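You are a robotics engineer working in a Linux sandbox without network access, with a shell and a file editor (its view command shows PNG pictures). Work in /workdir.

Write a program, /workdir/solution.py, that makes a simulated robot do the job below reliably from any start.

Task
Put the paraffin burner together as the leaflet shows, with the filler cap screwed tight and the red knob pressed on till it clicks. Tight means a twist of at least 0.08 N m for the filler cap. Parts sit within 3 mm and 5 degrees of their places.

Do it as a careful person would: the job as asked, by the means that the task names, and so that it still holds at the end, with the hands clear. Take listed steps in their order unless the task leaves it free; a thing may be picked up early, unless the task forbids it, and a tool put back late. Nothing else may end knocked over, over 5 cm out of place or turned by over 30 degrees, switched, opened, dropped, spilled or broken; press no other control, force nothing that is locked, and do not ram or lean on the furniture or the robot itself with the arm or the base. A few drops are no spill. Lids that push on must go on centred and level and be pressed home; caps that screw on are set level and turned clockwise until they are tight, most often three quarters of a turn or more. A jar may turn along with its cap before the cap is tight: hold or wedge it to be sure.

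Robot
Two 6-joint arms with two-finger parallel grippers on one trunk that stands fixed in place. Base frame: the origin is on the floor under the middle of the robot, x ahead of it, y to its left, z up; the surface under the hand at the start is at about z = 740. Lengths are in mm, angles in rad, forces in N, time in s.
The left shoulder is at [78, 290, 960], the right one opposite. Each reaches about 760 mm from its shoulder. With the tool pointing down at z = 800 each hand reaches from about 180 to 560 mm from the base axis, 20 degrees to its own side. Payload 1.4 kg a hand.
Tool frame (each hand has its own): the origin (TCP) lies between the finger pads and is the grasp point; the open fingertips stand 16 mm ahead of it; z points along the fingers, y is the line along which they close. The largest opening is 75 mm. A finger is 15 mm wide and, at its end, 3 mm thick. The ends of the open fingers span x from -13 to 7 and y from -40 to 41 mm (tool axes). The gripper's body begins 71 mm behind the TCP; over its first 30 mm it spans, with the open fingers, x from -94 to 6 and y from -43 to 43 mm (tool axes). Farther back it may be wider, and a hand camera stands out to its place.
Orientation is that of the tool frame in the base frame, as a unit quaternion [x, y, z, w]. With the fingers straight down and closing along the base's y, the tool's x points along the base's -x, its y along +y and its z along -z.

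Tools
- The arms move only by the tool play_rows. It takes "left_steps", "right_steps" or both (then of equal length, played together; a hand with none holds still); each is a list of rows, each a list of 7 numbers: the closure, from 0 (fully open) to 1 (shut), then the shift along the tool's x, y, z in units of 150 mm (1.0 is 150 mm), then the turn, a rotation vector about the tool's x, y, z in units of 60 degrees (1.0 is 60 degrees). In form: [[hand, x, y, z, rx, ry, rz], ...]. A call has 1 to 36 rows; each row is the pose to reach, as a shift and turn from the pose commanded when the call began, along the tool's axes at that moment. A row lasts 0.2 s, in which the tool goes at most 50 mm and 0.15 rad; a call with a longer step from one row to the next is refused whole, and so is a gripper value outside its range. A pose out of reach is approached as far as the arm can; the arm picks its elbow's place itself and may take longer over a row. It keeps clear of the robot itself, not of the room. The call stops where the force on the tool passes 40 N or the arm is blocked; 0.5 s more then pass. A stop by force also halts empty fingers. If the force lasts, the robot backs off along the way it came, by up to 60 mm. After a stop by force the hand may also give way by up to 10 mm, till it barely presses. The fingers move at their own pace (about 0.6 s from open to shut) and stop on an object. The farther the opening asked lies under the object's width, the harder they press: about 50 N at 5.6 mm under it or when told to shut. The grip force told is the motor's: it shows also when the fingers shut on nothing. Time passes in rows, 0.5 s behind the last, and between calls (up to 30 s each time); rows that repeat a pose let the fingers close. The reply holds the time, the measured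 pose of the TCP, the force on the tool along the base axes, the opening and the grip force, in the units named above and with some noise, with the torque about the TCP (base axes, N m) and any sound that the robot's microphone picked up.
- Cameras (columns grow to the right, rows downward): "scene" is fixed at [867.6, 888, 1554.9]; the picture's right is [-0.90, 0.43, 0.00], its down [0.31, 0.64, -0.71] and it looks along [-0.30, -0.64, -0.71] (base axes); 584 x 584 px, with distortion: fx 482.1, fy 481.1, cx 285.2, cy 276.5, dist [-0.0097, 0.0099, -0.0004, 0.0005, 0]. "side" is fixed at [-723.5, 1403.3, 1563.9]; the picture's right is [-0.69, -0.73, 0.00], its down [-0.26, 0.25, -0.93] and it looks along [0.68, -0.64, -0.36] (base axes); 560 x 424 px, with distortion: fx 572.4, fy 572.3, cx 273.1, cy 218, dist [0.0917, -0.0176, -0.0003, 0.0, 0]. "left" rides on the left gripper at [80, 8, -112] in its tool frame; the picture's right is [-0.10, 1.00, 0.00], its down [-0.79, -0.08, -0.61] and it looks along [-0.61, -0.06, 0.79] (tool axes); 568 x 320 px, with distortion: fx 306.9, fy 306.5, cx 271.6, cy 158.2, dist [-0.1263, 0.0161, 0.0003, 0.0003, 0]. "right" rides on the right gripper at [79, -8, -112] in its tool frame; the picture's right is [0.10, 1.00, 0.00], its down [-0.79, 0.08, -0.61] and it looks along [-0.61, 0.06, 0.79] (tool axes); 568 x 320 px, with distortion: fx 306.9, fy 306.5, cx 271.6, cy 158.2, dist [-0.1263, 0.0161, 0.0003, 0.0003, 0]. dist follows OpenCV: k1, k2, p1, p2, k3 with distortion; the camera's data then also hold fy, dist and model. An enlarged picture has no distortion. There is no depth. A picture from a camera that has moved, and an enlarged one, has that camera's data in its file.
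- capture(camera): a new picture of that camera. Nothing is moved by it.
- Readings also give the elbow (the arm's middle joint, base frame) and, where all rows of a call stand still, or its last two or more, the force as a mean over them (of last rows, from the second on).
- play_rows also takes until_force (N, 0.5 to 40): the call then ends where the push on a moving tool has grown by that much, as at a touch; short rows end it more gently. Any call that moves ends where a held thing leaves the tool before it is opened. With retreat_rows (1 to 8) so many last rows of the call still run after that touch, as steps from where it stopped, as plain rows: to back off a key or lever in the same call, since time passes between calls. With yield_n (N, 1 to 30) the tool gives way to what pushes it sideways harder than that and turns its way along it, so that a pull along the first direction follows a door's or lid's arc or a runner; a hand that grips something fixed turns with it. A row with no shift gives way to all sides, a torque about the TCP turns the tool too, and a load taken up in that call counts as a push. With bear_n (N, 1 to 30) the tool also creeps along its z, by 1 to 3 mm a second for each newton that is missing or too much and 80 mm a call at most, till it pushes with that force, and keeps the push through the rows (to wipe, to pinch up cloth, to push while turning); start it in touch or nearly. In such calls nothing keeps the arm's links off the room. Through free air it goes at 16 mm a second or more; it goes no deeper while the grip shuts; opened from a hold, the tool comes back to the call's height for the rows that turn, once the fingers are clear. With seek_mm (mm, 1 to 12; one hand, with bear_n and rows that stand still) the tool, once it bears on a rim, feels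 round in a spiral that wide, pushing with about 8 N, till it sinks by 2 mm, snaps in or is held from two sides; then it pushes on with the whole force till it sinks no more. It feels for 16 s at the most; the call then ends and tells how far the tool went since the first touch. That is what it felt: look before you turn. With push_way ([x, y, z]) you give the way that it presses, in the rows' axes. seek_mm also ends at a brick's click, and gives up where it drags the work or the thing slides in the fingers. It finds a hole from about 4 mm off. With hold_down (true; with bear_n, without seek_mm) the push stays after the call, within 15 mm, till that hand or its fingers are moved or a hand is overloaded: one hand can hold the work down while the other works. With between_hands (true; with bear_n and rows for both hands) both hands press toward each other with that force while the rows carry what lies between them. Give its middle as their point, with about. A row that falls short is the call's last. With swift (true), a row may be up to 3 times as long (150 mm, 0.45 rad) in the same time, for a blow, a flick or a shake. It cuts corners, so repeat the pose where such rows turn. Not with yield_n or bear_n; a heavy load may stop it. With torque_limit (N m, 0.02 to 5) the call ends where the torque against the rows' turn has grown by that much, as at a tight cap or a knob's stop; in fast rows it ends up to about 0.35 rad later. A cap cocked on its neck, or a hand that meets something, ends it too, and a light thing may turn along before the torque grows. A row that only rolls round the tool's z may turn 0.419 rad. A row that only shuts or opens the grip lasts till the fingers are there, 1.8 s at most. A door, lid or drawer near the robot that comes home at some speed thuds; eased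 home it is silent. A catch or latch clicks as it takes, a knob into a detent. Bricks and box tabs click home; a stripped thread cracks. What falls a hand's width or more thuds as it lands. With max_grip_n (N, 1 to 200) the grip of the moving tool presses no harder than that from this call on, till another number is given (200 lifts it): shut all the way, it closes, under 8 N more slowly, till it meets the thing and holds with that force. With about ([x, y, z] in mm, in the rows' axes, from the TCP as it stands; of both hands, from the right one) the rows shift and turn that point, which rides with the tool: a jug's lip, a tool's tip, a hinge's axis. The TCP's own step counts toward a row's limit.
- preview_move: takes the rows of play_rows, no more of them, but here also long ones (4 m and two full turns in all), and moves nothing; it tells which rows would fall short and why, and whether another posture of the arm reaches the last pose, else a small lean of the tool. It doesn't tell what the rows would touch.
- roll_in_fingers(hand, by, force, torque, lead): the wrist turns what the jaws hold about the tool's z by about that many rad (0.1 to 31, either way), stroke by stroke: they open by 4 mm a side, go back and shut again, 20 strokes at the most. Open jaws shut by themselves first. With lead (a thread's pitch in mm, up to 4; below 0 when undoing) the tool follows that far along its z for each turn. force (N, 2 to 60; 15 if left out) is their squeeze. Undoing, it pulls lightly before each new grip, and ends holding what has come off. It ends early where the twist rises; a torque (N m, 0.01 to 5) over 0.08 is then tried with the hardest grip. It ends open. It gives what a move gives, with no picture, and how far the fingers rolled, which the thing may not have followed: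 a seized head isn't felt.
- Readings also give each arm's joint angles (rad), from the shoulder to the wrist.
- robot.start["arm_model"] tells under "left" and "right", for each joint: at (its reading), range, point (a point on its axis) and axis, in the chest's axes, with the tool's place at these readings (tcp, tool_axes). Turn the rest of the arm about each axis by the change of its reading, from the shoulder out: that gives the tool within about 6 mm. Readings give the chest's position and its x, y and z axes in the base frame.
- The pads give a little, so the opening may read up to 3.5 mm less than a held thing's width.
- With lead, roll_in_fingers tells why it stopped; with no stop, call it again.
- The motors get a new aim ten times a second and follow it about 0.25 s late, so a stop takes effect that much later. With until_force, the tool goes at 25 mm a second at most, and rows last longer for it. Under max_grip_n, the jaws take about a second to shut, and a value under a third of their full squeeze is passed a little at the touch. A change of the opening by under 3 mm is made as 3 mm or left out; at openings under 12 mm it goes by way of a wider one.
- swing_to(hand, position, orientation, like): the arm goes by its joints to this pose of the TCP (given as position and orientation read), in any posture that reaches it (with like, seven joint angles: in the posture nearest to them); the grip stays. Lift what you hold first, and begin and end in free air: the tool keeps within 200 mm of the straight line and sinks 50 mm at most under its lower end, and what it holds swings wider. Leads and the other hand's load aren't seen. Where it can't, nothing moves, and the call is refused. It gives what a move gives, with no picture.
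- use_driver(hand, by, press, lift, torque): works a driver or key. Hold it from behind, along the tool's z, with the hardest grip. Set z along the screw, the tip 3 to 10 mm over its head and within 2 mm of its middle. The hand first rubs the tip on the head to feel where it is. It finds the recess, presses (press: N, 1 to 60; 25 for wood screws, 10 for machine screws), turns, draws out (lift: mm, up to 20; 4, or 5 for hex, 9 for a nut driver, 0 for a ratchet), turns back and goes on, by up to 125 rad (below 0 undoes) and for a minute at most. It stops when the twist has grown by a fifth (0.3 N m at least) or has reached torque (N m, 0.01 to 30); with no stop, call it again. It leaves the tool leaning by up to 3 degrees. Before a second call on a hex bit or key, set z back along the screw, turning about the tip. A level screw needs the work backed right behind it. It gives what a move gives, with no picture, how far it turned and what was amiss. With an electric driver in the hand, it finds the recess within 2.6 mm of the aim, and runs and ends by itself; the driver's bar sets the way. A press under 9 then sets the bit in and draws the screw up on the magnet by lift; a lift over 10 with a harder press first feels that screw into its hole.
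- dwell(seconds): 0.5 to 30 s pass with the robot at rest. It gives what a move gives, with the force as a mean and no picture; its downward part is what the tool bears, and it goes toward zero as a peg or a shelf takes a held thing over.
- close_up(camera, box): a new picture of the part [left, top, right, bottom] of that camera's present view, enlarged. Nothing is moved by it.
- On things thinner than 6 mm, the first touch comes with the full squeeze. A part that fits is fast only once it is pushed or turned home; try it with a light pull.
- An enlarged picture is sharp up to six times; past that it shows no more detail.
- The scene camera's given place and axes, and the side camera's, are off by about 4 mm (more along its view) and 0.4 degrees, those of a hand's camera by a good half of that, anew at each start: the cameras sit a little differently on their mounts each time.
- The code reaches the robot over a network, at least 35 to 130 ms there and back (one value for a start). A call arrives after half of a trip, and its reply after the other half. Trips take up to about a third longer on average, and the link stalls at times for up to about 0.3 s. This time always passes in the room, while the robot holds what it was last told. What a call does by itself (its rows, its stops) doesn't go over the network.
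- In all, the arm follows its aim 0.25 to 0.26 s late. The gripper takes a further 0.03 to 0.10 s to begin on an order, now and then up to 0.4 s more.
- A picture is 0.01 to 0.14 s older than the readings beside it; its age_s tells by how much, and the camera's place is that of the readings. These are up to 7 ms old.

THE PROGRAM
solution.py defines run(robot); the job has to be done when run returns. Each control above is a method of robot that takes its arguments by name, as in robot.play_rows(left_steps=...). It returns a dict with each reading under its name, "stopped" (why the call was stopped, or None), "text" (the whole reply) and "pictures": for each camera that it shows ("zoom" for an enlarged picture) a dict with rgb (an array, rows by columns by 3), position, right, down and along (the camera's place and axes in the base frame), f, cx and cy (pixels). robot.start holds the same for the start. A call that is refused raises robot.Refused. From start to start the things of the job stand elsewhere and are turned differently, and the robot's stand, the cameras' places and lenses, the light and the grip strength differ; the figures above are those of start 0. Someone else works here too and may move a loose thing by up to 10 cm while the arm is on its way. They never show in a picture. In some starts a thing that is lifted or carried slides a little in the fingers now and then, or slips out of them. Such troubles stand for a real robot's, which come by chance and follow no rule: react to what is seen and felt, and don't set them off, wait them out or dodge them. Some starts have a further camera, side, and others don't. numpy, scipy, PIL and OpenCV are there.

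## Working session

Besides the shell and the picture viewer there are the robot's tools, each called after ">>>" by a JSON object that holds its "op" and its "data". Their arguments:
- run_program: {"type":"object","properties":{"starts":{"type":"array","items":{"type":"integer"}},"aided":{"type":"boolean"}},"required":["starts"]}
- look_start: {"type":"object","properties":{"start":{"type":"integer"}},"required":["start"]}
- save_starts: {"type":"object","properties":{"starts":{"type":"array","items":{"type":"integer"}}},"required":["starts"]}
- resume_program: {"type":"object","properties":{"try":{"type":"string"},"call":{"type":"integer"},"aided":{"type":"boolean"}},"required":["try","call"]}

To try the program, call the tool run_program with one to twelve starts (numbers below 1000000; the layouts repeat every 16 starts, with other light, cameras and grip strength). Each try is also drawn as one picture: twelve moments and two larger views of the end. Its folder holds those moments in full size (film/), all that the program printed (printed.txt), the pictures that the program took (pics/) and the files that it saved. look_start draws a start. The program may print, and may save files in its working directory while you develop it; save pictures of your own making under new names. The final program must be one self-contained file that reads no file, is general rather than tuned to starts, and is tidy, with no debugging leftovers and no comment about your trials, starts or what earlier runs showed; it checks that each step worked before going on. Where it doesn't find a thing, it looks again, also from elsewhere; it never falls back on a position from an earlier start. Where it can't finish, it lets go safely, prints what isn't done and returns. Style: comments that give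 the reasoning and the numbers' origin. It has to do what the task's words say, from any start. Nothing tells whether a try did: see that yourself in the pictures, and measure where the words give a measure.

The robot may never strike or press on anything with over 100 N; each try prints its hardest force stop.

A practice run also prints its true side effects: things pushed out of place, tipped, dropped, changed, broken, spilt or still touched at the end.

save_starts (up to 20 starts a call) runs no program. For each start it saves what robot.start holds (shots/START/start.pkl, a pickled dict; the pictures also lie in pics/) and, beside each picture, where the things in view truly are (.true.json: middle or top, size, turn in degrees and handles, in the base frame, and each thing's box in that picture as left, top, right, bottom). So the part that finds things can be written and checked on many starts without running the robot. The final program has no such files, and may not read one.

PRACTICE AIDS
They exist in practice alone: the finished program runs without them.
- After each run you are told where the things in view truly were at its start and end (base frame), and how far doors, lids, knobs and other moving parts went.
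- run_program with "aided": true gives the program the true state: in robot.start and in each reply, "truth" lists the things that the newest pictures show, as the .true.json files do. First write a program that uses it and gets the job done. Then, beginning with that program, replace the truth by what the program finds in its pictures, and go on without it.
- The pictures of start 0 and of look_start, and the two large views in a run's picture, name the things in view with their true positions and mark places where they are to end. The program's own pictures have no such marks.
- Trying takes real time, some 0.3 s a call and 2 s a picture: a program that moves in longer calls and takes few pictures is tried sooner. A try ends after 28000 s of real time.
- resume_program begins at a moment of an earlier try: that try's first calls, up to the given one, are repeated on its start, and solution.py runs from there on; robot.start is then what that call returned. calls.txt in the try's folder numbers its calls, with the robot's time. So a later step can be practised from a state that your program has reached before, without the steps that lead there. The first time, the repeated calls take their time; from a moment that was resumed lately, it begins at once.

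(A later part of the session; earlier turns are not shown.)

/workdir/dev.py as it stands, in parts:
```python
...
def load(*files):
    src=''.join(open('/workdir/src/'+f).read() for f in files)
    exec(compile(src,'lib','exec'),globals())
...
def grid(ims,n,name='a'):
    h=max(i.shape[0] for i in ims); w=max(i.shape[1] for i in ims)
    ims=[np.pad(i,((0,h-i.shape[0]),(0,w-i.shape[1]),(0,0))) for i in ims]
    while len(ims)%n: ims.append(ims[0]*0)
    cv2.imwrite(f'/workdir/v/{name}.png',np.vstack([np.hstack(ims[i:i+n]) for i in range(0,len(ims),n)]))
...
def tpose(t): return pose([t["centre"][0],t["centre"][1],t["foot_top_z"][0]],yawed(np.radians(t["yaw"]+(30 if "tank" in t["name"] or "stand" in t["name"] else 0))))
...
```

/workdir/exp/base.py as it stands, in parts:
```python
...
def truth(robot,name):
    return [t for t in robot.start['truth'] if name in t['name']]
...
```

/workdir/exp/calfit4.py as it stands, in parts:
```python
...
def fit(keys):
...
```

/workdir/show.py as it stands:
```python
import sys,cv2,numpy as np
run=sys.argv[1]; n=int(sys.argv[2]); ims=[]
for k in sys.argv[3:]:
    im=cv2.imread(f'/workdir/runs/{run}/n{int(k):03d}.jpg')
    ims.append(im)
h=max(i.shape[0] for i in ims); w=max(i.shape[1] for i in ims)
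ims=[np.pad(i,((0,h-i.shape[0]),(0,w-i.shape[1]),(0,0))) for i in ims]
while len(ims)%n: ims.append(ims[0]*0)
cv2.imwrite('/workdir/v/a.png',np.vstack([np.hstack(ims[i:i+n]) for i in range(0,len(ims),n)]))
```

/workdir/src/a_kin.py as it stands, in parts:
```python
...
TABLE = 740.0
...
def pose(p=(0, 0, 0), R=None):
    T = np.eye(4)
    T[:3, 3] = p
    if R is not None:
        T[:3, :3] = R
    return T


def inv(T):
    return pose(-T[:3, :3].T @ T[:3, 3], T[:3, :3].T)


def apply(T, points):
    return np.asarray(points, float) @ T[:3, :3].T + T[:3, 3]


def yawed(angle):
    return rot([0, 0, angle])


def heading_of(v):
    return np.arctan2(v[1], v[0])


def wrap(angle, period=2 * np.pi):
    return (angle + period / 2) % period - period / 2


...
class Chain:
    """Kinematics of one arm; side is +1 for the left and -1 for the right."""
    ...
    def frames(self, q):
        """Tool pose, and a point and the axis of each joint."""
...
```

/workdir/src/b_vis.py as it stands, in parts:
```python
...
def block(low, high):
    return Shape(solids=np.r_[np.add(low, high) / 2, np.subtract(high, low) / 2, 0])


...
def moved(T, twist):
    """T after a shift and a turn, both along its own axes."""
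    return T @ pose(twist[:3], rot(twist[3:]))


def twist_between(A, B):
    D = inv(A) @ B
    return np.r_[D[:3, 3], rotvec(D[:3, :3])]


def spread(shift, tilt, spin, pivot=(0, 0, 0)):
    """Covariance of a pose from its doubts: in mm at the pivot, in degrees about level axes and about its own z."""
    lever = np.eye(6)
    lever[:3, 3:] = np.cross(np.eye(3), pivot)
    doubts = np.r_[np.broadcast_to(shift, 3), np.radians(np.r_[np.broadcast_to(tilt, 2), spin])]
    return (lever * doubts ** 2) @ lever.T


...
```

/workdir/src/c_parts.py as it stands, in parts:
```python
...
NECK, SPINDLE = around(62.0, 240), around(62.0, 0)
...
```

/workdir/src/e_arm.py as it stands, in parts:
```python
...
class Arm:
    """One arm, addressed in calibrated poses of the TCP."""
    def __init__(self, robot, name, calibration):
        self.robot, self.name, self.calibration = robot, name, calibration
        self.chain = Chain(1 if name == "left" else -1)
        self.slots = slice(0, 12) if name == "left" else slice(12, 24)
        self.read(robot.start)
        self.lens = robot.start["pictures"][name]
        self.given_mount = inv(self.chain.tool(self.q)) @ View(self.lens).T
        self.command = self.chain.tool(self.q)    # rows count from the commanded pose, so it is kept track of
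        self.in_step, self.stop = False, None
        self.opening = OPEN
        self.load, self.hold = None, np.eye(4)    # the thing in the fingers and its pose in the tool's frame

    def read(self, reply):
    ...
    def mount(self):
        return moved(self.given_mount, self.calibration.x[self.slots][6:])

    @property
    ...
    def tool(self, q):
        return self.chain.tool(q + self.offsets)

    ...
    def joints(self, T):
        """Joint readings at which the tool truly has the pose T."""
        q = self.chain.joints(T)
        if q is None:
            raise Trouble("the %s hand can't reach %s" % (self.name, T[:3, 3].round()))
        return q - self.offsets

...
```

View /workdir/start0/pics/000_scene.png

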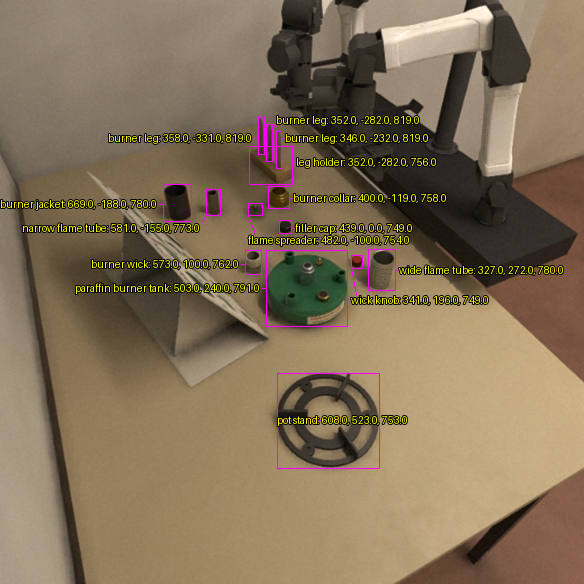

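```bash
cd /workdir && cat > /tmp/lay.py <<'E'
exec(open('/workdir/dev.py').read())
import matplotlib; matplotlib.use('Agg')
E
python3 - <<'E'
import pickle,numpy as np,json,glob
L=pickle.load(open('/workdir/layouts.pkl','rb'))
print(type(L), (list(L.keys()) if isinstance(L,dict) else len(L)))
x=L[0]; print(x if not isinstance(x,dict) else list(x.items())[:3])
print(glob.glob('/workdir/shots/0/*'),glob.glob('/workdir/shots/0/pics/*'))
E
python3 -c "import matplotlib; print(matplotlib.__version__)"
```

```text
<class 'dict'> [0, 1, 2, 3, 4, 5, 6, 7, 8, 9, 10, 11, 12, 13, 14, 15]
[{'name': 'paraffin burner tank', 'centre': [503.0, 240.0, 791.0], 'size': [180.0, 180.0, 103.0], 'yaw': -175.0, 'tilt': 0, 'foot_top_z': [740.0, 843.0], 'box': [282, 95, 416, 216]}, {'name': 'burner wick', 'centre': [573.0, 100.0, 762.0], 'size': [38.0, 38.0, 44.0], 'yaw': 11.0, 'tilt': 0, 'foot_top_z': [740.0, 784.0], 'box': [244, 187, 270, 224]}, {'name': 'burner collar', 'centre': [400.0, -119.0, 758.0], 'size': [60.0, 60.0, 36.0], 'yaw': 132.0, 'tilt': 0, 'foot_top_z': [740.0, 776.0], 'box': [49, 108, 100, 156]}, {'name': 'narrow flame tube', 'centre': [581.0, -155.0, 773.0], 'size': [30.0, 30.0, 66.0], 'yaw': 54.0, 'tilt': 0, 'foot_top_z': [740.0, 806.0]}, {'name': 'wide flame tube', 'centre': [327.0, 272.0, 780.0], 'size': [51.0, 51.0, 80.0], 'yaw': 156.0, 'tilt': 0, 'foot_top_z': [740.0, 820.0], 'box': [346, -3, 424, 72]}, {'name': 'burner jacket', 'centre': [669.0, -188.0, 780.0], 'size': [60.0, 60.0, 80.0], 'yaw': 52.0, 'tilt': 0, 'foot_top_z': [740.0, 820.0], 'box': [88, 279, 101, 292]}, {'name': 'flame spreader', 'centre': [482.0, -100.0, 754.0], 'size': [40.0, 40.0, 28.0], 'yaw': 180.0, 'tilt': 0, 'foot_top_z': [740.0, 768.0], 'box': [100, 164, 127, 186]}, {'name': 'burner leg', 'centre':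 [346.0, -232.0, 819.0], 'size': [13.0, 13.0, 139.0], 'yaw': -83.0, 'tilt': 0, 'foot_top_z': [750.0, 889.0], 'box': [-37, 118, -18, 142]}, {'name': 'burner leg', 'centre': [352.0, -282.0, 819.0], 'size': [13.0, 13.0, 139.0], 'yaw': -83.0, 'tilt': 0, 'foot_top_z': [750.0, 889.0]}, {'name': 'burner leg', 'centre': [358.0, -331.0, 819.0], 'size': [13.0, 13.0, 139.0], 'yaw': -83.0, 'tilt': 0, 'foot_top_z': [750.0, 889.0]}, {'name': 'pot stand', 'centre': [608.0, 523.0, 753.0], 'size': [188.0, 186.0, 26.0], 'yaw': 64.0, 'tilt': 0, 'foot_top_z': [740.0, 766.0], 'box': [447, 125, 553, 218]}, {'name': 'filler cap', 'centre': [439.0, 0.0, 749.0], 'size': [32.0, 32.0, 18.0], 'yaw': -118.0, 'tilt': 0, 'foot_top_z': [740.0, 758.0], 'box': [153, 127, 179, 153]}, {'name': 'wick knob', 'centre': [341.0, 196.0, 749.0], 'size': [26.0, 26.0, 19.0], 'yaw': -36.0, 'tilt': 0, 'foot_top_z': [740.0, 759.0], 'box': [292, 32, 319, 60]}, {'name': 'leg holder', 'centre': [352.0, -282.0, 756.0], 'size': [156.0, 56.0, 32.0], 'yaw': -83.0, 'tilt': 0, 'foot_top_z': [740.0, 772.0], 'box': [-37, 85, 19, 151]}]
['/workdir/shots/0/start.pkl', '/workdir/shots/0/pics'] ['/workdir/shots/0/pics/000_scene.png', '/workdir/shots/0/pics/000_left.json', '/workdir/shots/0/pics/000_left.png', '/workdir/shots/0/pics/000_side.true.json', '/workdir/shots/0/pics/000_scene.json', '/workdir/shots/0/pics/000_scene.true.json', '/workdir/shots/0/pics/000_right.true.json', '/workdir/shots/0/pics/000_right.png', '/workdir/shots/0/pics/000_left.true.json', '/workdir/shots/0/pics/000_side.json', '/workdir/shots/0/pics/000_right.json', '/workdir/shots/0/pics/000_side.png']Traceback (most recent call last):
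  File "<string>", line 1, in <module>
    import matplotlib; print(matplotlib.__version__)
    ^^^^^^^^^^^^^^^^^
ModuleNotFoundError: No module named 'matplotlib'
```

```bash
cd /workdir && cat > exp/maps.py <<'E'
exec(open('/workdir/dev.py').read())
L=pickle.load(open('layouts.pkl','rb')); ims=[]
def P(x,y): return (int((900-y)*.26),int((950-x)*.26))
for s in range(16):
    im=np.full((290,390,3),255,np.uint8)
    cv2.rectangle(im,P(165,432),P(-85,-432),(80,80,80),-1)
    for y in (300,-300):
        for r,c in ((485,(200,200,200)),(700,(220,220,255))): cv2.circle(im,P(60,y),int(r*.26),c,1)
    for t in L[s]:
        x,y,_=t['centre']; n=t['name']
        if n in('leg holder',) or 'leaf' in n or 'sheet' in n or 'card' in n:
            c=apply(pose([x,y,0],yawed(np.radians(t['yaw']))),[(a*t['size'][0]/2,b*t['size'][1]/2,0) for a,b in((1,1),(1,-1),(-1,-1),(-1,1))])
            cv2.polylines(im,[np.array([P(*p[:2]) for p in c])],True,(0,120,200),1)
        else:
            cv2.circle(im,P(x,y),max(1,int(t['size'][0]/2*.26)),(0,140,0) if 'tank' in n else (0,0,0),1)
            if 'leg' not in n: cv2.putText(im,{'paraffin burner tank':'','burner wick':'wk','burner collar':'co','narrow flame tube':'n','wide flame tube':'W','burner jacket':'J','flame spreader':'s','pot stand':'','filler cap':'cap','wick knob':'k'}.get(n,n),P(x,y-30),0,.35,(200,0,0),1)
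        if 'tank' in n:
            T=tpose(t)
            for q,c in ((NECK,(0,0,0)),(SPINDLE,(0,0,255))): cv2.circle(im,P(*apply(T,[*q,0])[:2]),2,c,-1)
    cv2.putText(im,str(s),(3,15),0,.5,(0,0,255),1); cv2.rectangle(im,(0,0),(389,289),(0,0,0),1); ims.append(im)
    print(s,[t['name'] for t in L[s] if not any(k in t['name'] for k in('burner','tube','spreader','stand','cap','knob','holder'))])
grid(ims,4)
E
python3 exp/maps.py | tr '\n' ' '
```

```text
0 [] 1 [] 2 [] 3 [] 4 [] 5 [] 6 [] 7 [] 8 [] 9 [] 10 [] 11 [] 12 [] 13 [] 14 [] 15 [] 
```

View /workdir/v/a.png

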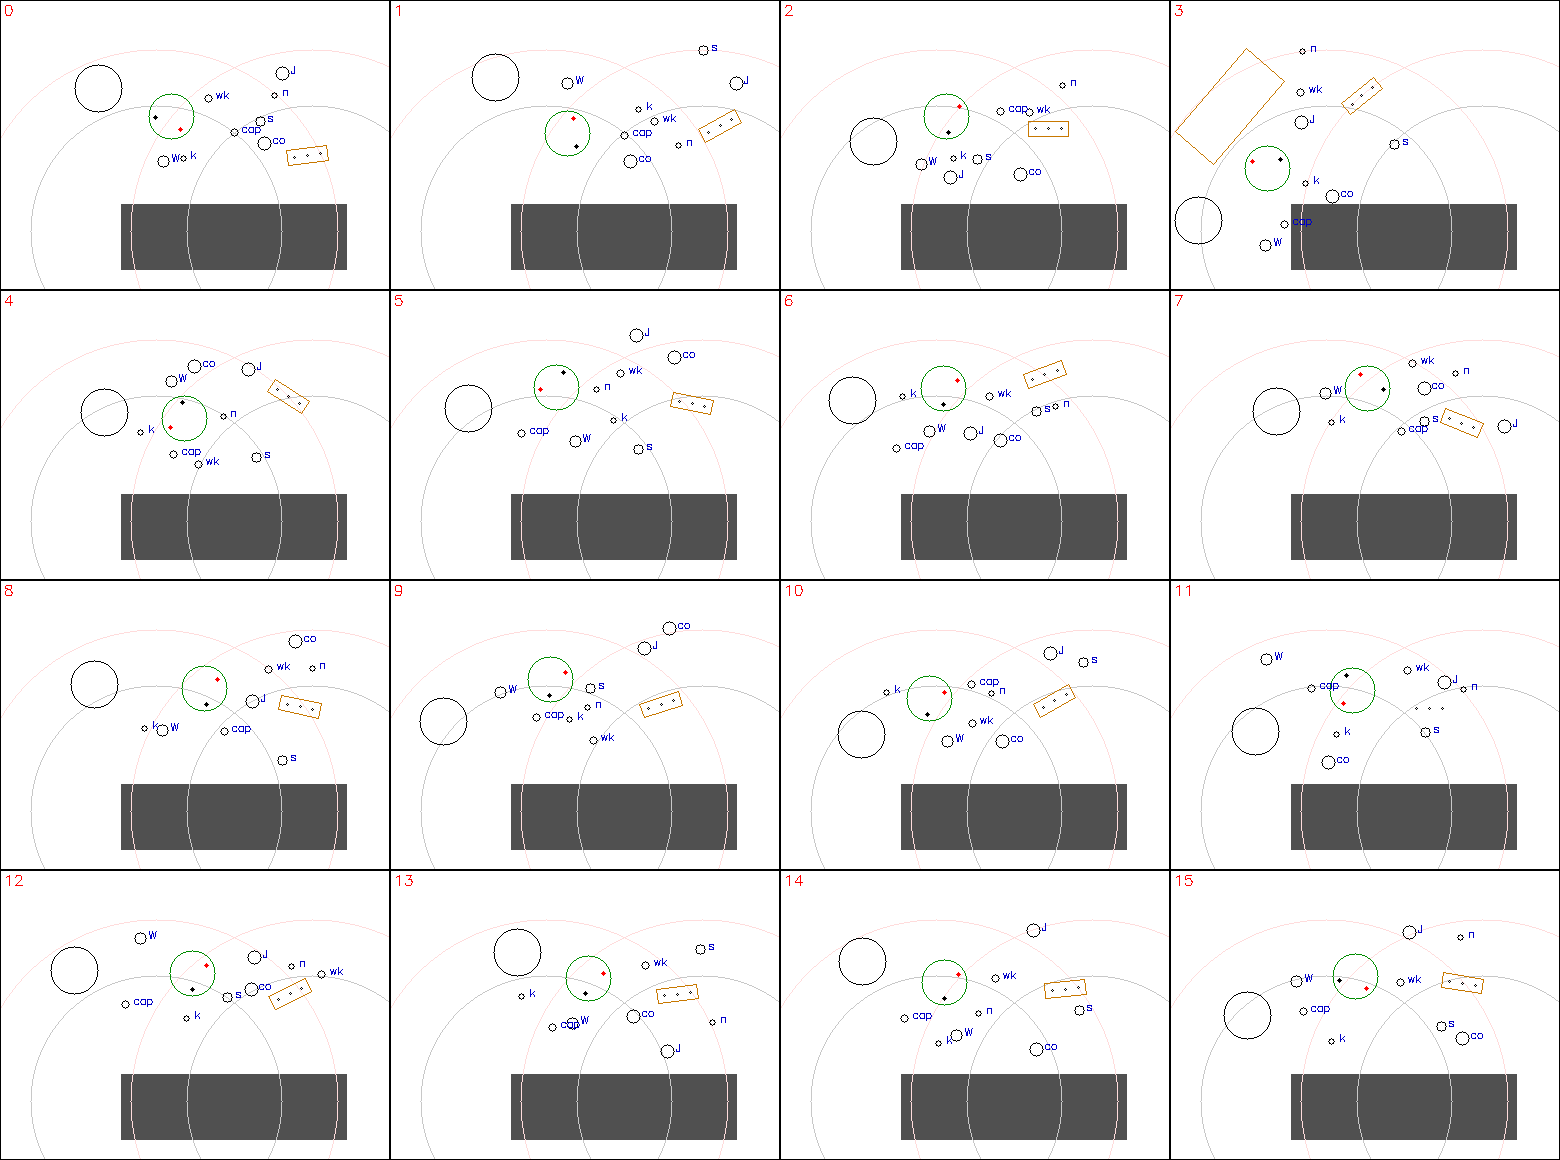

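```bash
cd /workdir && cat exp/calfit.py | head -20 && sed -e 's/base=B,/base=B,tilt=np.vstack([P[:3,:3].T@np.cross(np.eye(3)[:2],P[:3,3]-ch.base).T,P[:3,:3].T[:,:2]]),/' -e 's/base=1,/base=6,tilt=.2*d,/' -e '/^for e in/,$d' exp/calfit4.py > exp/calfit5.py && cat >> exp/calfit5.py <<'E'
fit(b+['base']); fit(b+['base','tilt']); fit(b+['base','tilt','sag']); fit(b+['base','links'])
E
timeout 500 python3 exp/calfit5.py
```

```text
exec(open('dev.py').read()); load('e_arm.py')
from scipy.optimize import least_squares
D={}
for s in (16,22,24,25,26,27,28):
    tr=pickle.load(open(f'runs/010_start{s}/truth.pkl','rb'))
    t=tpose([t for t in tr['start'] if 'tank' in t['name']][0]); D[s]=(t,tr['sightings'][1:] if s==25 else tr['sightings'])
    if 0: print(s,len(tr['sightings']),'err',tr['x'][24:26]-t[:2,3],tr['x'][27]-740, np.degrees(wrap(tr['x'][26]-heading_of(t[:,0]))).round(1))
CH={'left':Chain(1),'right':Chain(-1)}
def gravity(ch,q):
    T,p,a=ch.frames(q)
    ms=[((p[1]+p[2])/2,1.0,2),((p[2]+p[3])/2,1.0,3),((p[3]+p[4])/2,.4,4),(apply(T,[-44,0,-110]),.8,6)]
    tau=np.zeros(6)
    for c,m,n in ms:
        for j in range(n): tau[j]+=a[j]@np.cross(c-p[j],[0,0,-9.81*m])/1000
    return tau
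def run(extra,free_tank=False,show=False):
    keys=list(D); ne=len(extra)
    pri=np.r_[np.radians([1,1,1,2.5,2.5,2.5]),[2.]*3,np.radians([.25]*3)]
    G={(s,i):gravity(CH[o[0]],o[1]) for s in keys for i,o in enumerate(D[s][1])}
    def res(z):
-1561 {'off123': 0.55, 'off456': 2.2, 'camt': 2.01, 'camr': 0.15, '_p1': 0.18, '_p23': 0.0, '_p4': 0.09, '_p5': 0.13, '_p6': 0.05, '_cov': 0.5, '_t': 0.71, '_r': 0.0, 'base': 6.6}
-1616 {'off123': 0.9, 'off456': 2.28, 'camt': 2.28, 'camr': 0.13, '_p1': 0.21, '_p23': 0.0, '_p4': 0.09, '_p5': 0.04, '_p6': 0.09, '_cov': 0.45, '_t': 0.4, '_r': 0.0, 'base': 6.76, 'tilt': 0.49}
-1616 {'off123': 0.9, 'off456': 2.28, 'camt': 2.28, 'camr': 0.13, '_p1': 0.21, '_p23': 0.0, '_p4': 0.09, '_p5': 0.04, '_p6': 0.09, '_cov': 0.45, '_t': 0.4, '_r': 0.0, 'base': 6.76, 'tilt': 0.49, 'sag': 0.0}
-1561 {'off123': 0.55, 'off456': 2.2, 'camt': 1.98, 'camr': 0.15, '_p1': 0.18, '_p23': 0.0, '_p4': 0.09, '_p5': 0.13, '_p6': 0.05, '_cov': 0.49, '_t': 0.7, '_r': 0.0, 'base': 6.58, 'links': 0.38}
```

```bash
cd /workdir && cp -r src src_v1 && cat > src/d_cal.py <<'E'


# ---------------------------------------------------------------- calibration

class Calibration:
    """What the readings don't know, by least squares over sightings of the tank from the hands.

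    Unknowns: for each arm six joint offsets, the camera's seat and the base's seat (six each); the table's z; and
    x, y and turn of the tank for each place where it has stood.
    """
    PLAY = np.radians([0.2, 0.05, 0.05, 0.1, 0.08, 0.1])      # the gears' play, new at every pose
    # The task's figures: 2 to 6 degrees at the hand (mostly the wrist's), 2 mm and 0.2 degrees at the camera.
    ARM_DOUBT = np.r_[np.radians([1, 1, 1, 2.5, 2.5, 2.5]), [2.2] * 3, np.radians([0.2] * 3), [7] * 3, np.radians([0.5] * 3)]
    SURPRISE = 30.0       # a cost that six degrees of freedom all but never reach by chance

    def __init__(self):
        self.x = np.r_[np.zeros(36), TABLE]
        self.sightings, self.places, self.cost = [], [], 0.0      # places: which one each sighting shows; -1 if false

    @property
    def table(self):
        return self.x[36]

    def tank(self, place=None, x=None):
        x = self.x if x is None else x
        at = 37 + 3 * (max(self.places) if place is None else place)
        return pose(x[[at, at + 1, 36]], yawed(x[at + 2]))

    def count(self, arm):
        return sum(s[0] is arm and place >= 0 for s, place in zip(self.sightings, self.places))

    def linearise(self, sighting, x):
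        """The tank's pose by one sighting, how it changes with the arm's unknowns, and the sighting's weight."""
        arm, q, seen, cov = sighting
        own = x[arm.slots]
        base = arm.footing(own)
        tool, points, axes = arm.chain.frames(q + own[:6])
        camera = base @ tool @ moved(arm.given_mount, own[6:12])
        P = camera @ seen

        def carried(F):
            """P's twist when the frame F that it rides on is moved along its own axes."""
            R = P[:3, :3].T @ F[:3, :3]
            return np.block([[R, np.cross(R.T, -apply(inv(P), F[:3, 3])).T], [np.zeros((3, 3)), R]])
        joints = np.array([carried(base @ pose(p))[:, 3:] @ a for p, a in zip(points, axes)]).T
        play = joints * self.PLAY
        return P, np.c_[joints, carried(camera), carried(base @ pose(arm.chain.base))], \
            np.linalg.inv(play @ play.T + cov / 4 + spread(0.5, 0.03, 0.03))

    def solve(self, places, rounds):
        """Cost and unknowns if the sightings show these places."""
        x = np.r_[self.x[:37], np.zeros(3 * max(places) + 3)]
        expected = np.r_[np.zeros(36), TABLE, np.zeros(len(x) - 37)]
        prior = np.r_[self.ARM_DOUBT, self.ARM_DOUBT, 3.0, np.full(len(x) - 37, 1e6)] ** -2.0
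        used = [(sighting, place) for sighting, place in zip(self.sightings, places) if place >= 0]
        for sighting, place in used:
            P = self.linearise(sighting, x)[0]
            x[37 + 3 * place:40 + 3 * place] = P[0, 3], P[1, 3], heading_of(P[:, 0])
        for _ in range(rounds):
            H, g, cost = np.diag(prior), prior * (expected - x), prior @ (expected - x) ** 2
            for sighting, place in used:
                P, by_arm, W = self.linearise(sighting, x)
                miss, J = twist_between(P, self.tank(place, x)), np.zeros((6, len(x)))
                J[:, sighting[0].slots] = by_arm
                J[:3, [37 + 3 * place, 38 + 3 * place, 36]], J[3:, 39 + 3 * place] = -P[:3, :3].T, -P[2, :3]
                H, g, cost = H + J.T @ W @ J, g + J.T @ W @ miss, cost + miss @ W @ miss
            step = np.linalg.solve(H, g)
            x, cost = x + step, cost - step @ g
        return cost + self.SURPRISE * (max(places) + places.count(-1)), x

    def update(self, arm, seen, cov):
        """Take in the tank's pose in the frame of an arm's camera; False if it can't be right."""
        self.sightings.append((arm, arm.q, seen, cov))
        places = self.places + [max(self.places + [0])]
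        if self.solve(places, 3)[0] > self.cost + self.SURPRISE:
            # The tank was moved before one of the last sightings, or one of them is false.
            recent = [k for k in range(len(places))[-8:] if places[k] == places[-1]]
            choices = [places[:k] + [p + (p >= 0) for p in places[k:]] for k in recent[1:]]
            choices += [places[:k] + [-1] + places[k + 1:] for k in recent if len(places) > 1]
            places = min(choices + [places], key=lambda choice: self.solve(choice, 2)[0])
        self.places, (self.cost, self.x) = places, self.solve(places, 4)
        return places[-1] >= 0
E
python3 - <<'E'
import re
p='/workdir/src/e_arm.py'; s=open(p).read()
s=s.replace('slice(0, 12) if name == "left" else slice(12, 24)','slice(0, 18) if name == "left" else slice(18, 36)')
s=s.replace('''self.calibration.x[self.slots][6:])
''','''self.calibration.x[self.slots][6:12])

    def footing(self, own=None):
        """From the frame that the readings are given in to the true one."""
        own = self.calibration.x[self.slots] if own is None else own
        return moved(pose(self.chain.base), own[12:]) @ pose(-self.chain.base)
''')
s=s.replace("return self.chain.tool(q + self.offsets)","return self.footing() @ self.chain.tool(q + self.offsets)")
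s=s.replace('''        q = self.chain.joints(T)
        if q is None:
            raise''','''        q = self.chain.joints(inv(self.footing()) @ T)
        if q is None:
            raise''')
s=s.replace('''        q = self.chain.joints(T)
        if q is None:
            return -1.0''','''        q = self.chain.joints(inv(self.footing()) @ T)
        if q is None:
            return -1.0''')
open(p,'w').write(s)
E
cat > exp/caltest.py <<'E'
exec(open('dev.py').read()); load('e_arm.py')
for s in (16,22,24,25,26,27,28):
    tr=pickle.load(open(f'runs/010_start{s}/truth.pkl','rb'))
    t=tpose([t for t in tr['start'] if 'tank' in t['name']][0])
    for mv in (None,1,3,5,7):
        cal=Calibration(); arms={}
        for k,n in enumerate(('left','right')):
            a=Arm.__new__(Arm); a.name=n; a.chain=Chain(1-2*k); a.slots=slice(18*k,18*k+18); a.given_mount=tr['mounts'][k]; a.calibration=cal; arms[n]=a
        t0=time.time(); costs=[]; S=tr['sightings']
        for i,(n,q,gm,seen,cov) in enumerate(S+S[1:3][::-1]):
            arms[n].q=q
            if mv is not None and i>=mv: seen=seen@pose([25,-20,0],yawed(.03))
            cal.update(arms[n],seen,cov); costs.append(int(cal.cost))
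        T=cal.tank(); 
        if mv is not None: T=T@inv(pose([25,-20,0],yawed(.03)))
        print(s,mv,''.join(x[0][0] for x in S),''.join('x' if p<0 else str(p) for p in cal.places),costs,'err',(T[:3,3]-t[:3,3]).round(1),np.degrees(wrap(heading_of(T[:,0])-heading_of(t[:,0]))).round(1),'%.1fs'%(time.time()-t0))
E
python3 exp/caltest.py
```

```text
16 None llllllrrrrr 000000xxxxx00 [3, 9, 13, 17, 18, 21, 51, 81, 111, 141, 171, 172, 174] err [-1.8 11.6  0.7] 121.4 0.8s
16 1 llllllrrrrr x00000xxxxx00 [3, 32, 35, 39, 41, 42, 72, 102, 132, 162, 192, 194, 195] err [-1.8 10.9  0.6] 121.3 0.7s
16 3 llllllrrrrr 000xxxxxxxxxx [3, 9, 13, 43, 73, 103, 133, 163, 193, 223, 253, 283, 313] err [-16.8  40.9   0.9] 120.1 0.5s
16 5 llllllrrrrr 00000xxxxxxxx [3, 9, 13, 17, 18, 48, 78, 108, 138, 168, 198, 228, 258] err [-16.   40.6   0.7] 119.8 0.8s
16 7 llllllrrrrr 000000xxxxxxx [3, 9, 13, 17, 18, 21, 51, 81, 111, 141, 171, 201, 231] err [-15.8  40.2   0.7] 119.7 0.9s
22 None llllllrrrrr 000000x0x0000 [1, 4, 6, 8, 11, 12, 23, 51, 81, 88, 99, 100, 101] err [ 10.4 -10.6   0.4] -1.2 0.7s
22 1 llllllrrrrr x00000x0x0000 [1, 31, 34, 35, 38, 39, 49, 77, 107, 115, 126, 127, 128] err [ 10.6 -10.5   0.4] -1.2 0.6s
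22 3 llllllrrrrr 000xxxx0x00xx [1, 4, 6, 36, 66, 96, 118, 145, 175, 188, 199, 229, 259] err [18.7  3.7 -0.2] -2.4 0.6s
22 5 llllllrrrrr 00000xx1x1111 [1, 4, 6, 8, 11, 41, 62, 89, 119, 133, 144, 159, 160] err [ 10.6 -10.5   0.4] -1.2 0.8s
22 7 llllllrrrrr 0000000xxxxxx [1, 4, 6, 8, 11, 12, 23, 53, 83, 113, 143, 173, 203] err [15.  21.9 -0.2] -2.6 1.0s
24 None rlllllrrrrr 0000000000000 [1, 4, 5, 9, 10, 11, 21, 26, 29, 30, 32, 33, 34] err [ 1.8  7.5 -0.5] 0.4 0.4s
24 1 rlllllrrrrr x000000000000 [1, 18, 25, 27, 28, 30, 39, 41, 43, 45, 47, 48, 49] err [0.2 5.7 0.1] 0.1 0.5s
24 3 rlllllrrrrr 000xxxxxxxxxx [1, 4, 5, 35, 65, 95, 125, 155, 185, 215, 245, 275, 305] err [ 0.6 41.5 -0.6] -1.0 0.4s
24 5 rlllllrrrrr 00000xxxxxxxx [1, 4, 5, 9, 10, 40, 70, 100, 130, 160, 190, 220, 250] err [ 0.9 43.5  0.1] -1.3 0.8s
24 7 rlllllrrrrr 0000000xxxxxx [1, 4, 5, 9, 10, 11, 21, 51, 81, 111, 141, 171, 201] err [ 4.1 41.9 -0.5] -1.1 1.0s
25 None lrrrrr 00000000 [3, 4, 7, 8, 9, 9, 10, 11] err [-6.3  8.3 -1. ] 0.9 0.2s
25 1 lrrrrr 00000000 [3, 16, 18, 19, 19, 19, 21, 21] err [-4.2 25.5 -1.4] 0.8 0.2s
25 3 lrrrrr 000xxxxx [3, 4, 7, 37, 67, 97, 127, 157] err [ 1.2 39.6 -1.1] -0.6 0.3s
25 5 lrrrrr 00000xxx [3, 4, 7, 8, 9, 39, 69, 99] err [ 1.5 39.5 -1.1] -0.7 0.4s
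25 7 lrrrrr 0000000x [3, 4, 7, 8, 9, 9, 10, 40] err [ 1.8 39.2 -1. ] -0.8 0.3s
26 None llllllrrrrr 0000000000000 [0, 11, 14, 15, 17, 18, 20, 20, 22, 24, 26, 26, 27] err [-9.7  1.   0.5] 0.4 0.4s
26 1 llllllrrrrr xx00000000000 [0, 30, 60, 67, 69, 69, 71, 71, 72, 75, 77, 77, 78] err [-9.7  0.7  0.4] 0.4 0.3s
26 3 llllllrrrrr 000xxx00000xx [0, 11, 14, 44, 74, 104, 110, 112, 121, 123, 125, 155, 185] err [-0.3 15.5  0.2] -0.7 0.7s
26 5 llllllrrrrr 00000x1111111 [0, 11, 14, 15, 17, 47, 53, 55, 65, 67, 68, 85, 86] err [-9.7  1.2  0.4] 0.4 0.7s
26 7 llllllrrrrr 0000000xxxxxx [0, 11, 14, 15, 17, 18, 20, 50, 80, 110, 140, 170, 200] err [-0.3 31.4  0.7] -1.4 1.0s
27 None llllllrrrrr 0000000000000 [0, 3, 7, 9, 11, 12, 13, 14, 16, 18, 20, 20, 22] err [ 7.9 -2.3 -0.7] -0.1 0.4s
27 1 llllllrrrrr x000000000000 [0, 30, 34, 35, 37, 39, 40, 40, 42, 45, 46, 47, 48] err [ 7.9 -2.4 -0.7] -0.1 0.4s
27 3 llllllrrrrr 000xxx00000xx [0, 3, 7, 37, 67, 97, 102, 102, 104, 107, 108, 138, 168] err [ 16.8 -18.5  -0.4] -1.1 0.7s
27 5 llllllrrrrr 00000x1111111 [0, 3, 7, 9, 11, 41, 46, 46, 48, 51, 52, 78, 80] err [ 8.  -2.3 -0.7] -0.2 0.7s
27 7 llllllrrrrr 0000000xxxxxx [0, 3, 7, 9, 11, 12, 13, 43, 73, 103, 133, 163, 193] err [ 15.1 -32.5  -0.3] -1.7 1.0s
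28 None llllllrrrrr 0000000000000 [1, 7, 10, 12, 13, 14, 16, 18, 20, 23, 25, 26, 27] err [11.7 -2.8 -0.9] -0.2 0.4s
28 1 llllllrrrrr x000000000000 [1, 31, 37, 38, 38, 40, 41, 43, 46, 48, 51, 51, 52] err [12.2 -2.8 -1. ] -0.4 0.3s
28 3 llllllrrrrr 000xxx00000xx [1, 7, 10, 40, 70, 100, 110, 119, 121, 125, 127, 157, 187] err [17.1 11.9 -1.2] -1.1 0.7s
28 5 llllllrrrrr 00000x1111111 [1, 7, 10, 12, 13, 43, 53, 64, 66, 70, 72, 85, 86] err [11.7 -2.9 -0.9] -0.2 0.7s
28 7 llllllrrrrr 0000000xxxxxx [1, 7, 10, 12, 13, 14, 16, 46, 76, 106, 136, 166, 196] err [15.8 27.5 -0.1] -2.0 1.0s
```

```bash
cd /workdir && python3 - <<'E'
p='/workdir/src/d_cal.py'; s=open(p).read()
a=s.index('        return cost + self.SURPRISE'); 
s=s[:a]+'''        return cost + self.SURPRISE * (0.6 * max(places) + places.count(-1)), x

    def update(self, arm, seen, cov):
        """Take in the tank's pose in the frame of an arm's camera; False if it can't be right."""
        self.sightings.append((arm, arm.q, seen, cov))
        places = self.places + [max(self.places + [0])]
        if self.solve(places, 3)[0] > self.cost + 0.5 * self.SURPRISE:
            # The tank may have been moved before one of the last sightings, or one of them may be false.
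            choices = [places]
            for k in range(len(places))[-8:]:
                choices.append(places[:k] + [max(places[:k] + [-1]) + 1] * (len(places) - k))
                choices.append(places[:k] + [-1] + places[k + 1:])
            places = min((c for c in choices if max(c) >= 0), key=lambda choice: self.solve(choice, 2)[0])
        self.places, (self.cost, self.x) = places, self.solve(places, 4)
        return places[-1] >= 0
'''
open(p,'w').write(s)
E
python3 exp/caltest.py
```

```text
16 None llllllrrrrr 0000001111122 [3, 9, 13, 17, 18, 21, 42, 43, 43, 48, 50, 68, 70] err [-1.8 11.6  1.2] 121.5 0.8s
16 1 llllllrrrrr 0111112222233 [3, 21, 27, 34, 35, 38, 59, 60, 60, 65, 67, 85, 86] err [-1.8 11.3  1.2] 121.5 0.9s
16 3 llllllrrrrr 0001112222233 [3, 9, 13, 31, 34, 39, 59, 60, 61, 65, 67, 85, 87] err [-2.  11.5  1.2] 121.5 0.9s
16 5 llllllrrrrr 0000012222233 [3, 9, 13, 17, 18, 38, 59, 60, 60, 64, 66, 85, 87] err [-1.7 11.6  1.3] 121.5 0.9s
16 7 llllllrrrrr 0000001222233 [3, 9, 13, 17, 18, 21, 42, 60, 61, 65, 67, 85, 87] err [-1.8 11.6  1.2] 121.5 1.0s
22 None llllllrrrrr 0000000x12222 [1, 4, 6, 8, 11, 12, 23, 47, 71, 97, 103, 111, 112] err [ 10.1 -10.4  -0.5] -1.4 1.0s
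22 1 llllllrrrrr 0111111x23333 [1, 21, 24, 26, 29, 30, 40, 65, 88, 114, 121, 129, 130] err [ 10.1 -10.4  -0.5] -1.4 1.0s
22 3 llllllrrrrr 0001111x23333 [1, 4, 6, 25, 28, 30, 40, 65, 88, 114, 121, 128, 129] err [ 10.3 -10.5  -0.5] -1.3 1.1s
22 5 llllllrrrrr 0000011x23333 [1, 4, 6, 8, 11, 30, 40, 65, 88, 114, 121, 128, 130] err [ 10.  -10.3  -0.5] -1.3 1.1s
22 7 llllllrrrrr 0000000x12222 [1, 4, 6, 8, 11, 12, 23, 47, 71, 97, 103, 111, 112] err [ 10.1 -10.4  -0.5] -1.4 1.0s
24 None rlllllrrrrr 0000000000000 [1, 4, 5, 9, 10, 11, 21, 26, 29, 30, 32, 33, 34] err [ 1.8  7.5 -0.5] 0.4 0.4s
24 1 rlllllrrrrr 0111111111111 [1, 18, 25, 27, 28, 30, 37, 41, 43, 44, 46, 47, 49] err [ 0.6  6.3 -0.2] 0.2 0.6s
24 3 rlllllrrrrr 0001111111111 [1, 4, 5, 26, 28, 29, 39, 43, 46, 46, 48, 49, 51] err [ 1.5  6.9 -0.4] 0.3 0.4s
24 5 rlllllrrrrr 0000011111111 [1, 4, 5, 9, 10, 29, 38, 43, 45, 46, 48, 48, 51] err [ 1.3  6.8 -0.4] 0.3 0.5s
24 7 rlllllrrrrr 0000000111111 [1, 4, 5, 9, 10, 11, 21, 41, 47, 47, 49, 50, 52] err [ 1.7  7.2 -0.4] 0.4 0.6s
25 None lrrrrr 00000000 [3, 4, 7, 8, 9, 9, 10, 11] err [-6.3  8.3 -1. ] 0.9 0.2s
25 1 lrrrrr 00000000 [3, 16, 18, 19, 19, 19, 21, 21] err [-4.2 25.5 -1.4] 0.8 0.2s
25 3 lrrrrr 00011111 [3, 4, 7, 25, 26, 26, 28, 28] err [-6.6  8.6 -1. ] 0.9 0.3s
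25 5 lrrrrr 00000111 [3, 4, 7, 8, 9, 27, 28, 29] err [-6.2  8.1 -1. ] 0.9 0.3s
25 7 lrrrrr 00000001 [3, 4, 7, 8, 9, 9, 10, 29] err [-7.   8.8 -1. ] 0.9 0.4s
26 None llllllrrrrr 0000000000000 [0, 11, 14, 15, 17, 18, 20, 20, 22, 24, 26, 26, 27] err [-9.7  1.   0.5] 0.4 0.4s
26 1 llllllrrrrr 0111111111111 [0, 27, 31, 33, 35, 36, 37, 38, 39, 42, 43, 44, 45] err [-9.6  1.   0.5] 0.4 0.4s
26 3 llllllrrrrr 0001111111111 [0, 11, 14, 32, 34, 36, 37, 37, 39, 41, 43, 44, 45] err [-9.7  1.   0.5] 0.4 0.5s
26 5 llllllrrrrr 0000011111111 [0, 11, 14, 15, 17, 36, 37, 38, 39, 42, 43, 44, 45] err [-9.5  1.   0.5] 0.3 0.5s
26 7 llllllrrrrr 0000000111111 [0, 11, 14, 15, 17, 18, 20, 38, 39, 41, 43, 44, 45] err [-9.7  1.3  0.5] 0.4 0.6s
27 None llllllrrrrr 0000000000000 [0, 3, 7, 9, 11, 12, 13, 14, 16, 18, 20, 20, 22] err [ 7.9 -2.3 -0.7] -0.1 0.4s
27 1 llllllrrrrr 0111111111111 [0, 18, 24, 25, 27, 29, 30, 31, 32, 35, 37, 37, 39] err [ 7.9 -2.3 -0.7] -0.1 0.4s
27 3 llllllrrrrr 0001111111111 [0, 3, 7, 25, 27, 28, 30, 30, 32, 35, 36, 37, 39] err [ 7.8 -2.3 -0.7] -0.1 0.5s
27 5 llllllrrrrr 0000011111111 [0, 3, 7, 9, 11, 30, 31, 31, 33, 36, 37, 38, 40] err [ 7.9 -2.3 -0.7] -0.1 0.5s
27 7 llllllrrrrr 0000000111111 [0, 3, 7, 9, 11, 12, 13, 32, 34, 36, 37, 38, 40] err [ 8.  -2.4 -0.6] -0.1 0.6s
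28 None llllllrrrrr 0000000000000 [1, 7, 10, 12, 13, 14, 16, 18, 20, 23, 25, 26, 27] err [11.7 -2.8 -0.9] -0.2 0.4s
28 1 llllllrrrrr 0111111111111 [1, 20, 28, 29, 30, 32, 33, 35, 37, 40, 43, 44, 45] err [11.8 -2.8 -1. ] -0.3 0.4s
28 3 llllllrrrrr 0001111111111 [1, 7, 10, 30, 30, 32, 33, 36, 38, 41, 43, 44, 45] err [11.7 -2.7 -0.9] -0.2 0.4s
28 5 llllllrrrrr 0000011111111 [1, 7, 10, 12, 13, 32, 33, 36, 38, 40, 43, 44, 45] err [11.6 -2.9 -0.9] -0.2 0.5s
28 7 llllllrrrrr 0000000111111 [1, 7, 10, 12, 13, 14, 16, 36, 38, 40, 42, 44, 45] err [11.6 -2.9 -0.9] -0.2 0.6s
```

```bash
cd /workdir && grep -v album runs/010_start22/log.txt | cut -c1-170 | head -50
```

```text
[    0|  18] #1 spot tank 0.62 577
[    0|  18] tank [590.42 267.53  -1.05 740.56]
[   10|  23] #2 cal 0.65 825
[   10|  23] tank [592.   267.42  -1.05 740.2 ]
[   14|  28] #3 cal 0.71 810
[   14|  28] tank [591.7  268.18  -1.05 739.92]
[   24|  36] #4 cal 0.62 759
[   24|  36] tank [589.5  268.67  -1.05 741.05]
[   34|  48] #5 cal 0.7 786
[   34|  48] tank [588.04 267.81  -1.05 740.53]
[   39|  53] #6 cal 0.65 824
[   39|  53] tank [588.02 267.56  -1.05 740.49]
[   52|  67] #7 spot tank 0.51 766
[   52|  67] tank [585.98 247.77  -1.09 740.01]
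[   57|  72] #8 cal 0.59 748
[   57|  72] tank [600.23 238.56  -1.11 740.15]
[   61|  76] #9 cal 0.57 783
[   61|  76] tank [578.71 249.03  -1.1  740.14]
[   65|  81] #10 cal 0.56 776
[   65|  81] tank [593.44 242.08  -1.11 740.03]
[   67|  85] #11 cal 0.57 775
[   67|  85] tank [592.78 241.85  -1.11 740.06]
[   79|  95] cal [ 2.33 -0.09 -0.05 -3.44 -0.77 -0.18] [-2.76  1.11  0.31  5.42  0.04  1.62] [592.78 241.85  -1.11 740.06]
[   84|  99] left (-0.6, 400) True
[   90| 104] left (0.1, 400) True
[   93| 108] left (0.8, 400) True
[  101| 116] right (-0.65, 400) True
[  106| 121] right (-0.1, 400) True
[  119| 133] left (1.5, 420) True
[  122| 136]   REPLY left ["left hand out of reach, approached as far as the arm can: row 9 (row 9: the arm would meet the robot's body; short by 10.0 mm and 0.017 rad)"]
[  125| 139] left (1.6, 230) True
[  129| 143]   REPLY left ["left hand out of reach, approached as far as the arm can: row 15 (row 15: the arm would meet the robot's body; short by 4.0 mm and 0.087 rad)"
[  134| 147] left (0.7, 230) True
[  136| 150]   REPLY left ["left hand out of reach, approached as far as the arm can: row 7 (row 7: the arm would meet the robot's body; short by 5.0 mm and 0.052 rad)"]
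[  140| 153] left (-0.2, 230) True
[  151| 163] right (-0.5, 240) True
[  158| 169] right (-0.1, 600) True
[  164| 175] right (-0.6, 640) True
```

```bash
cd /workdir && python3 show.py 010_start22 2 3 7 8 9
```

```text
(no output)
```

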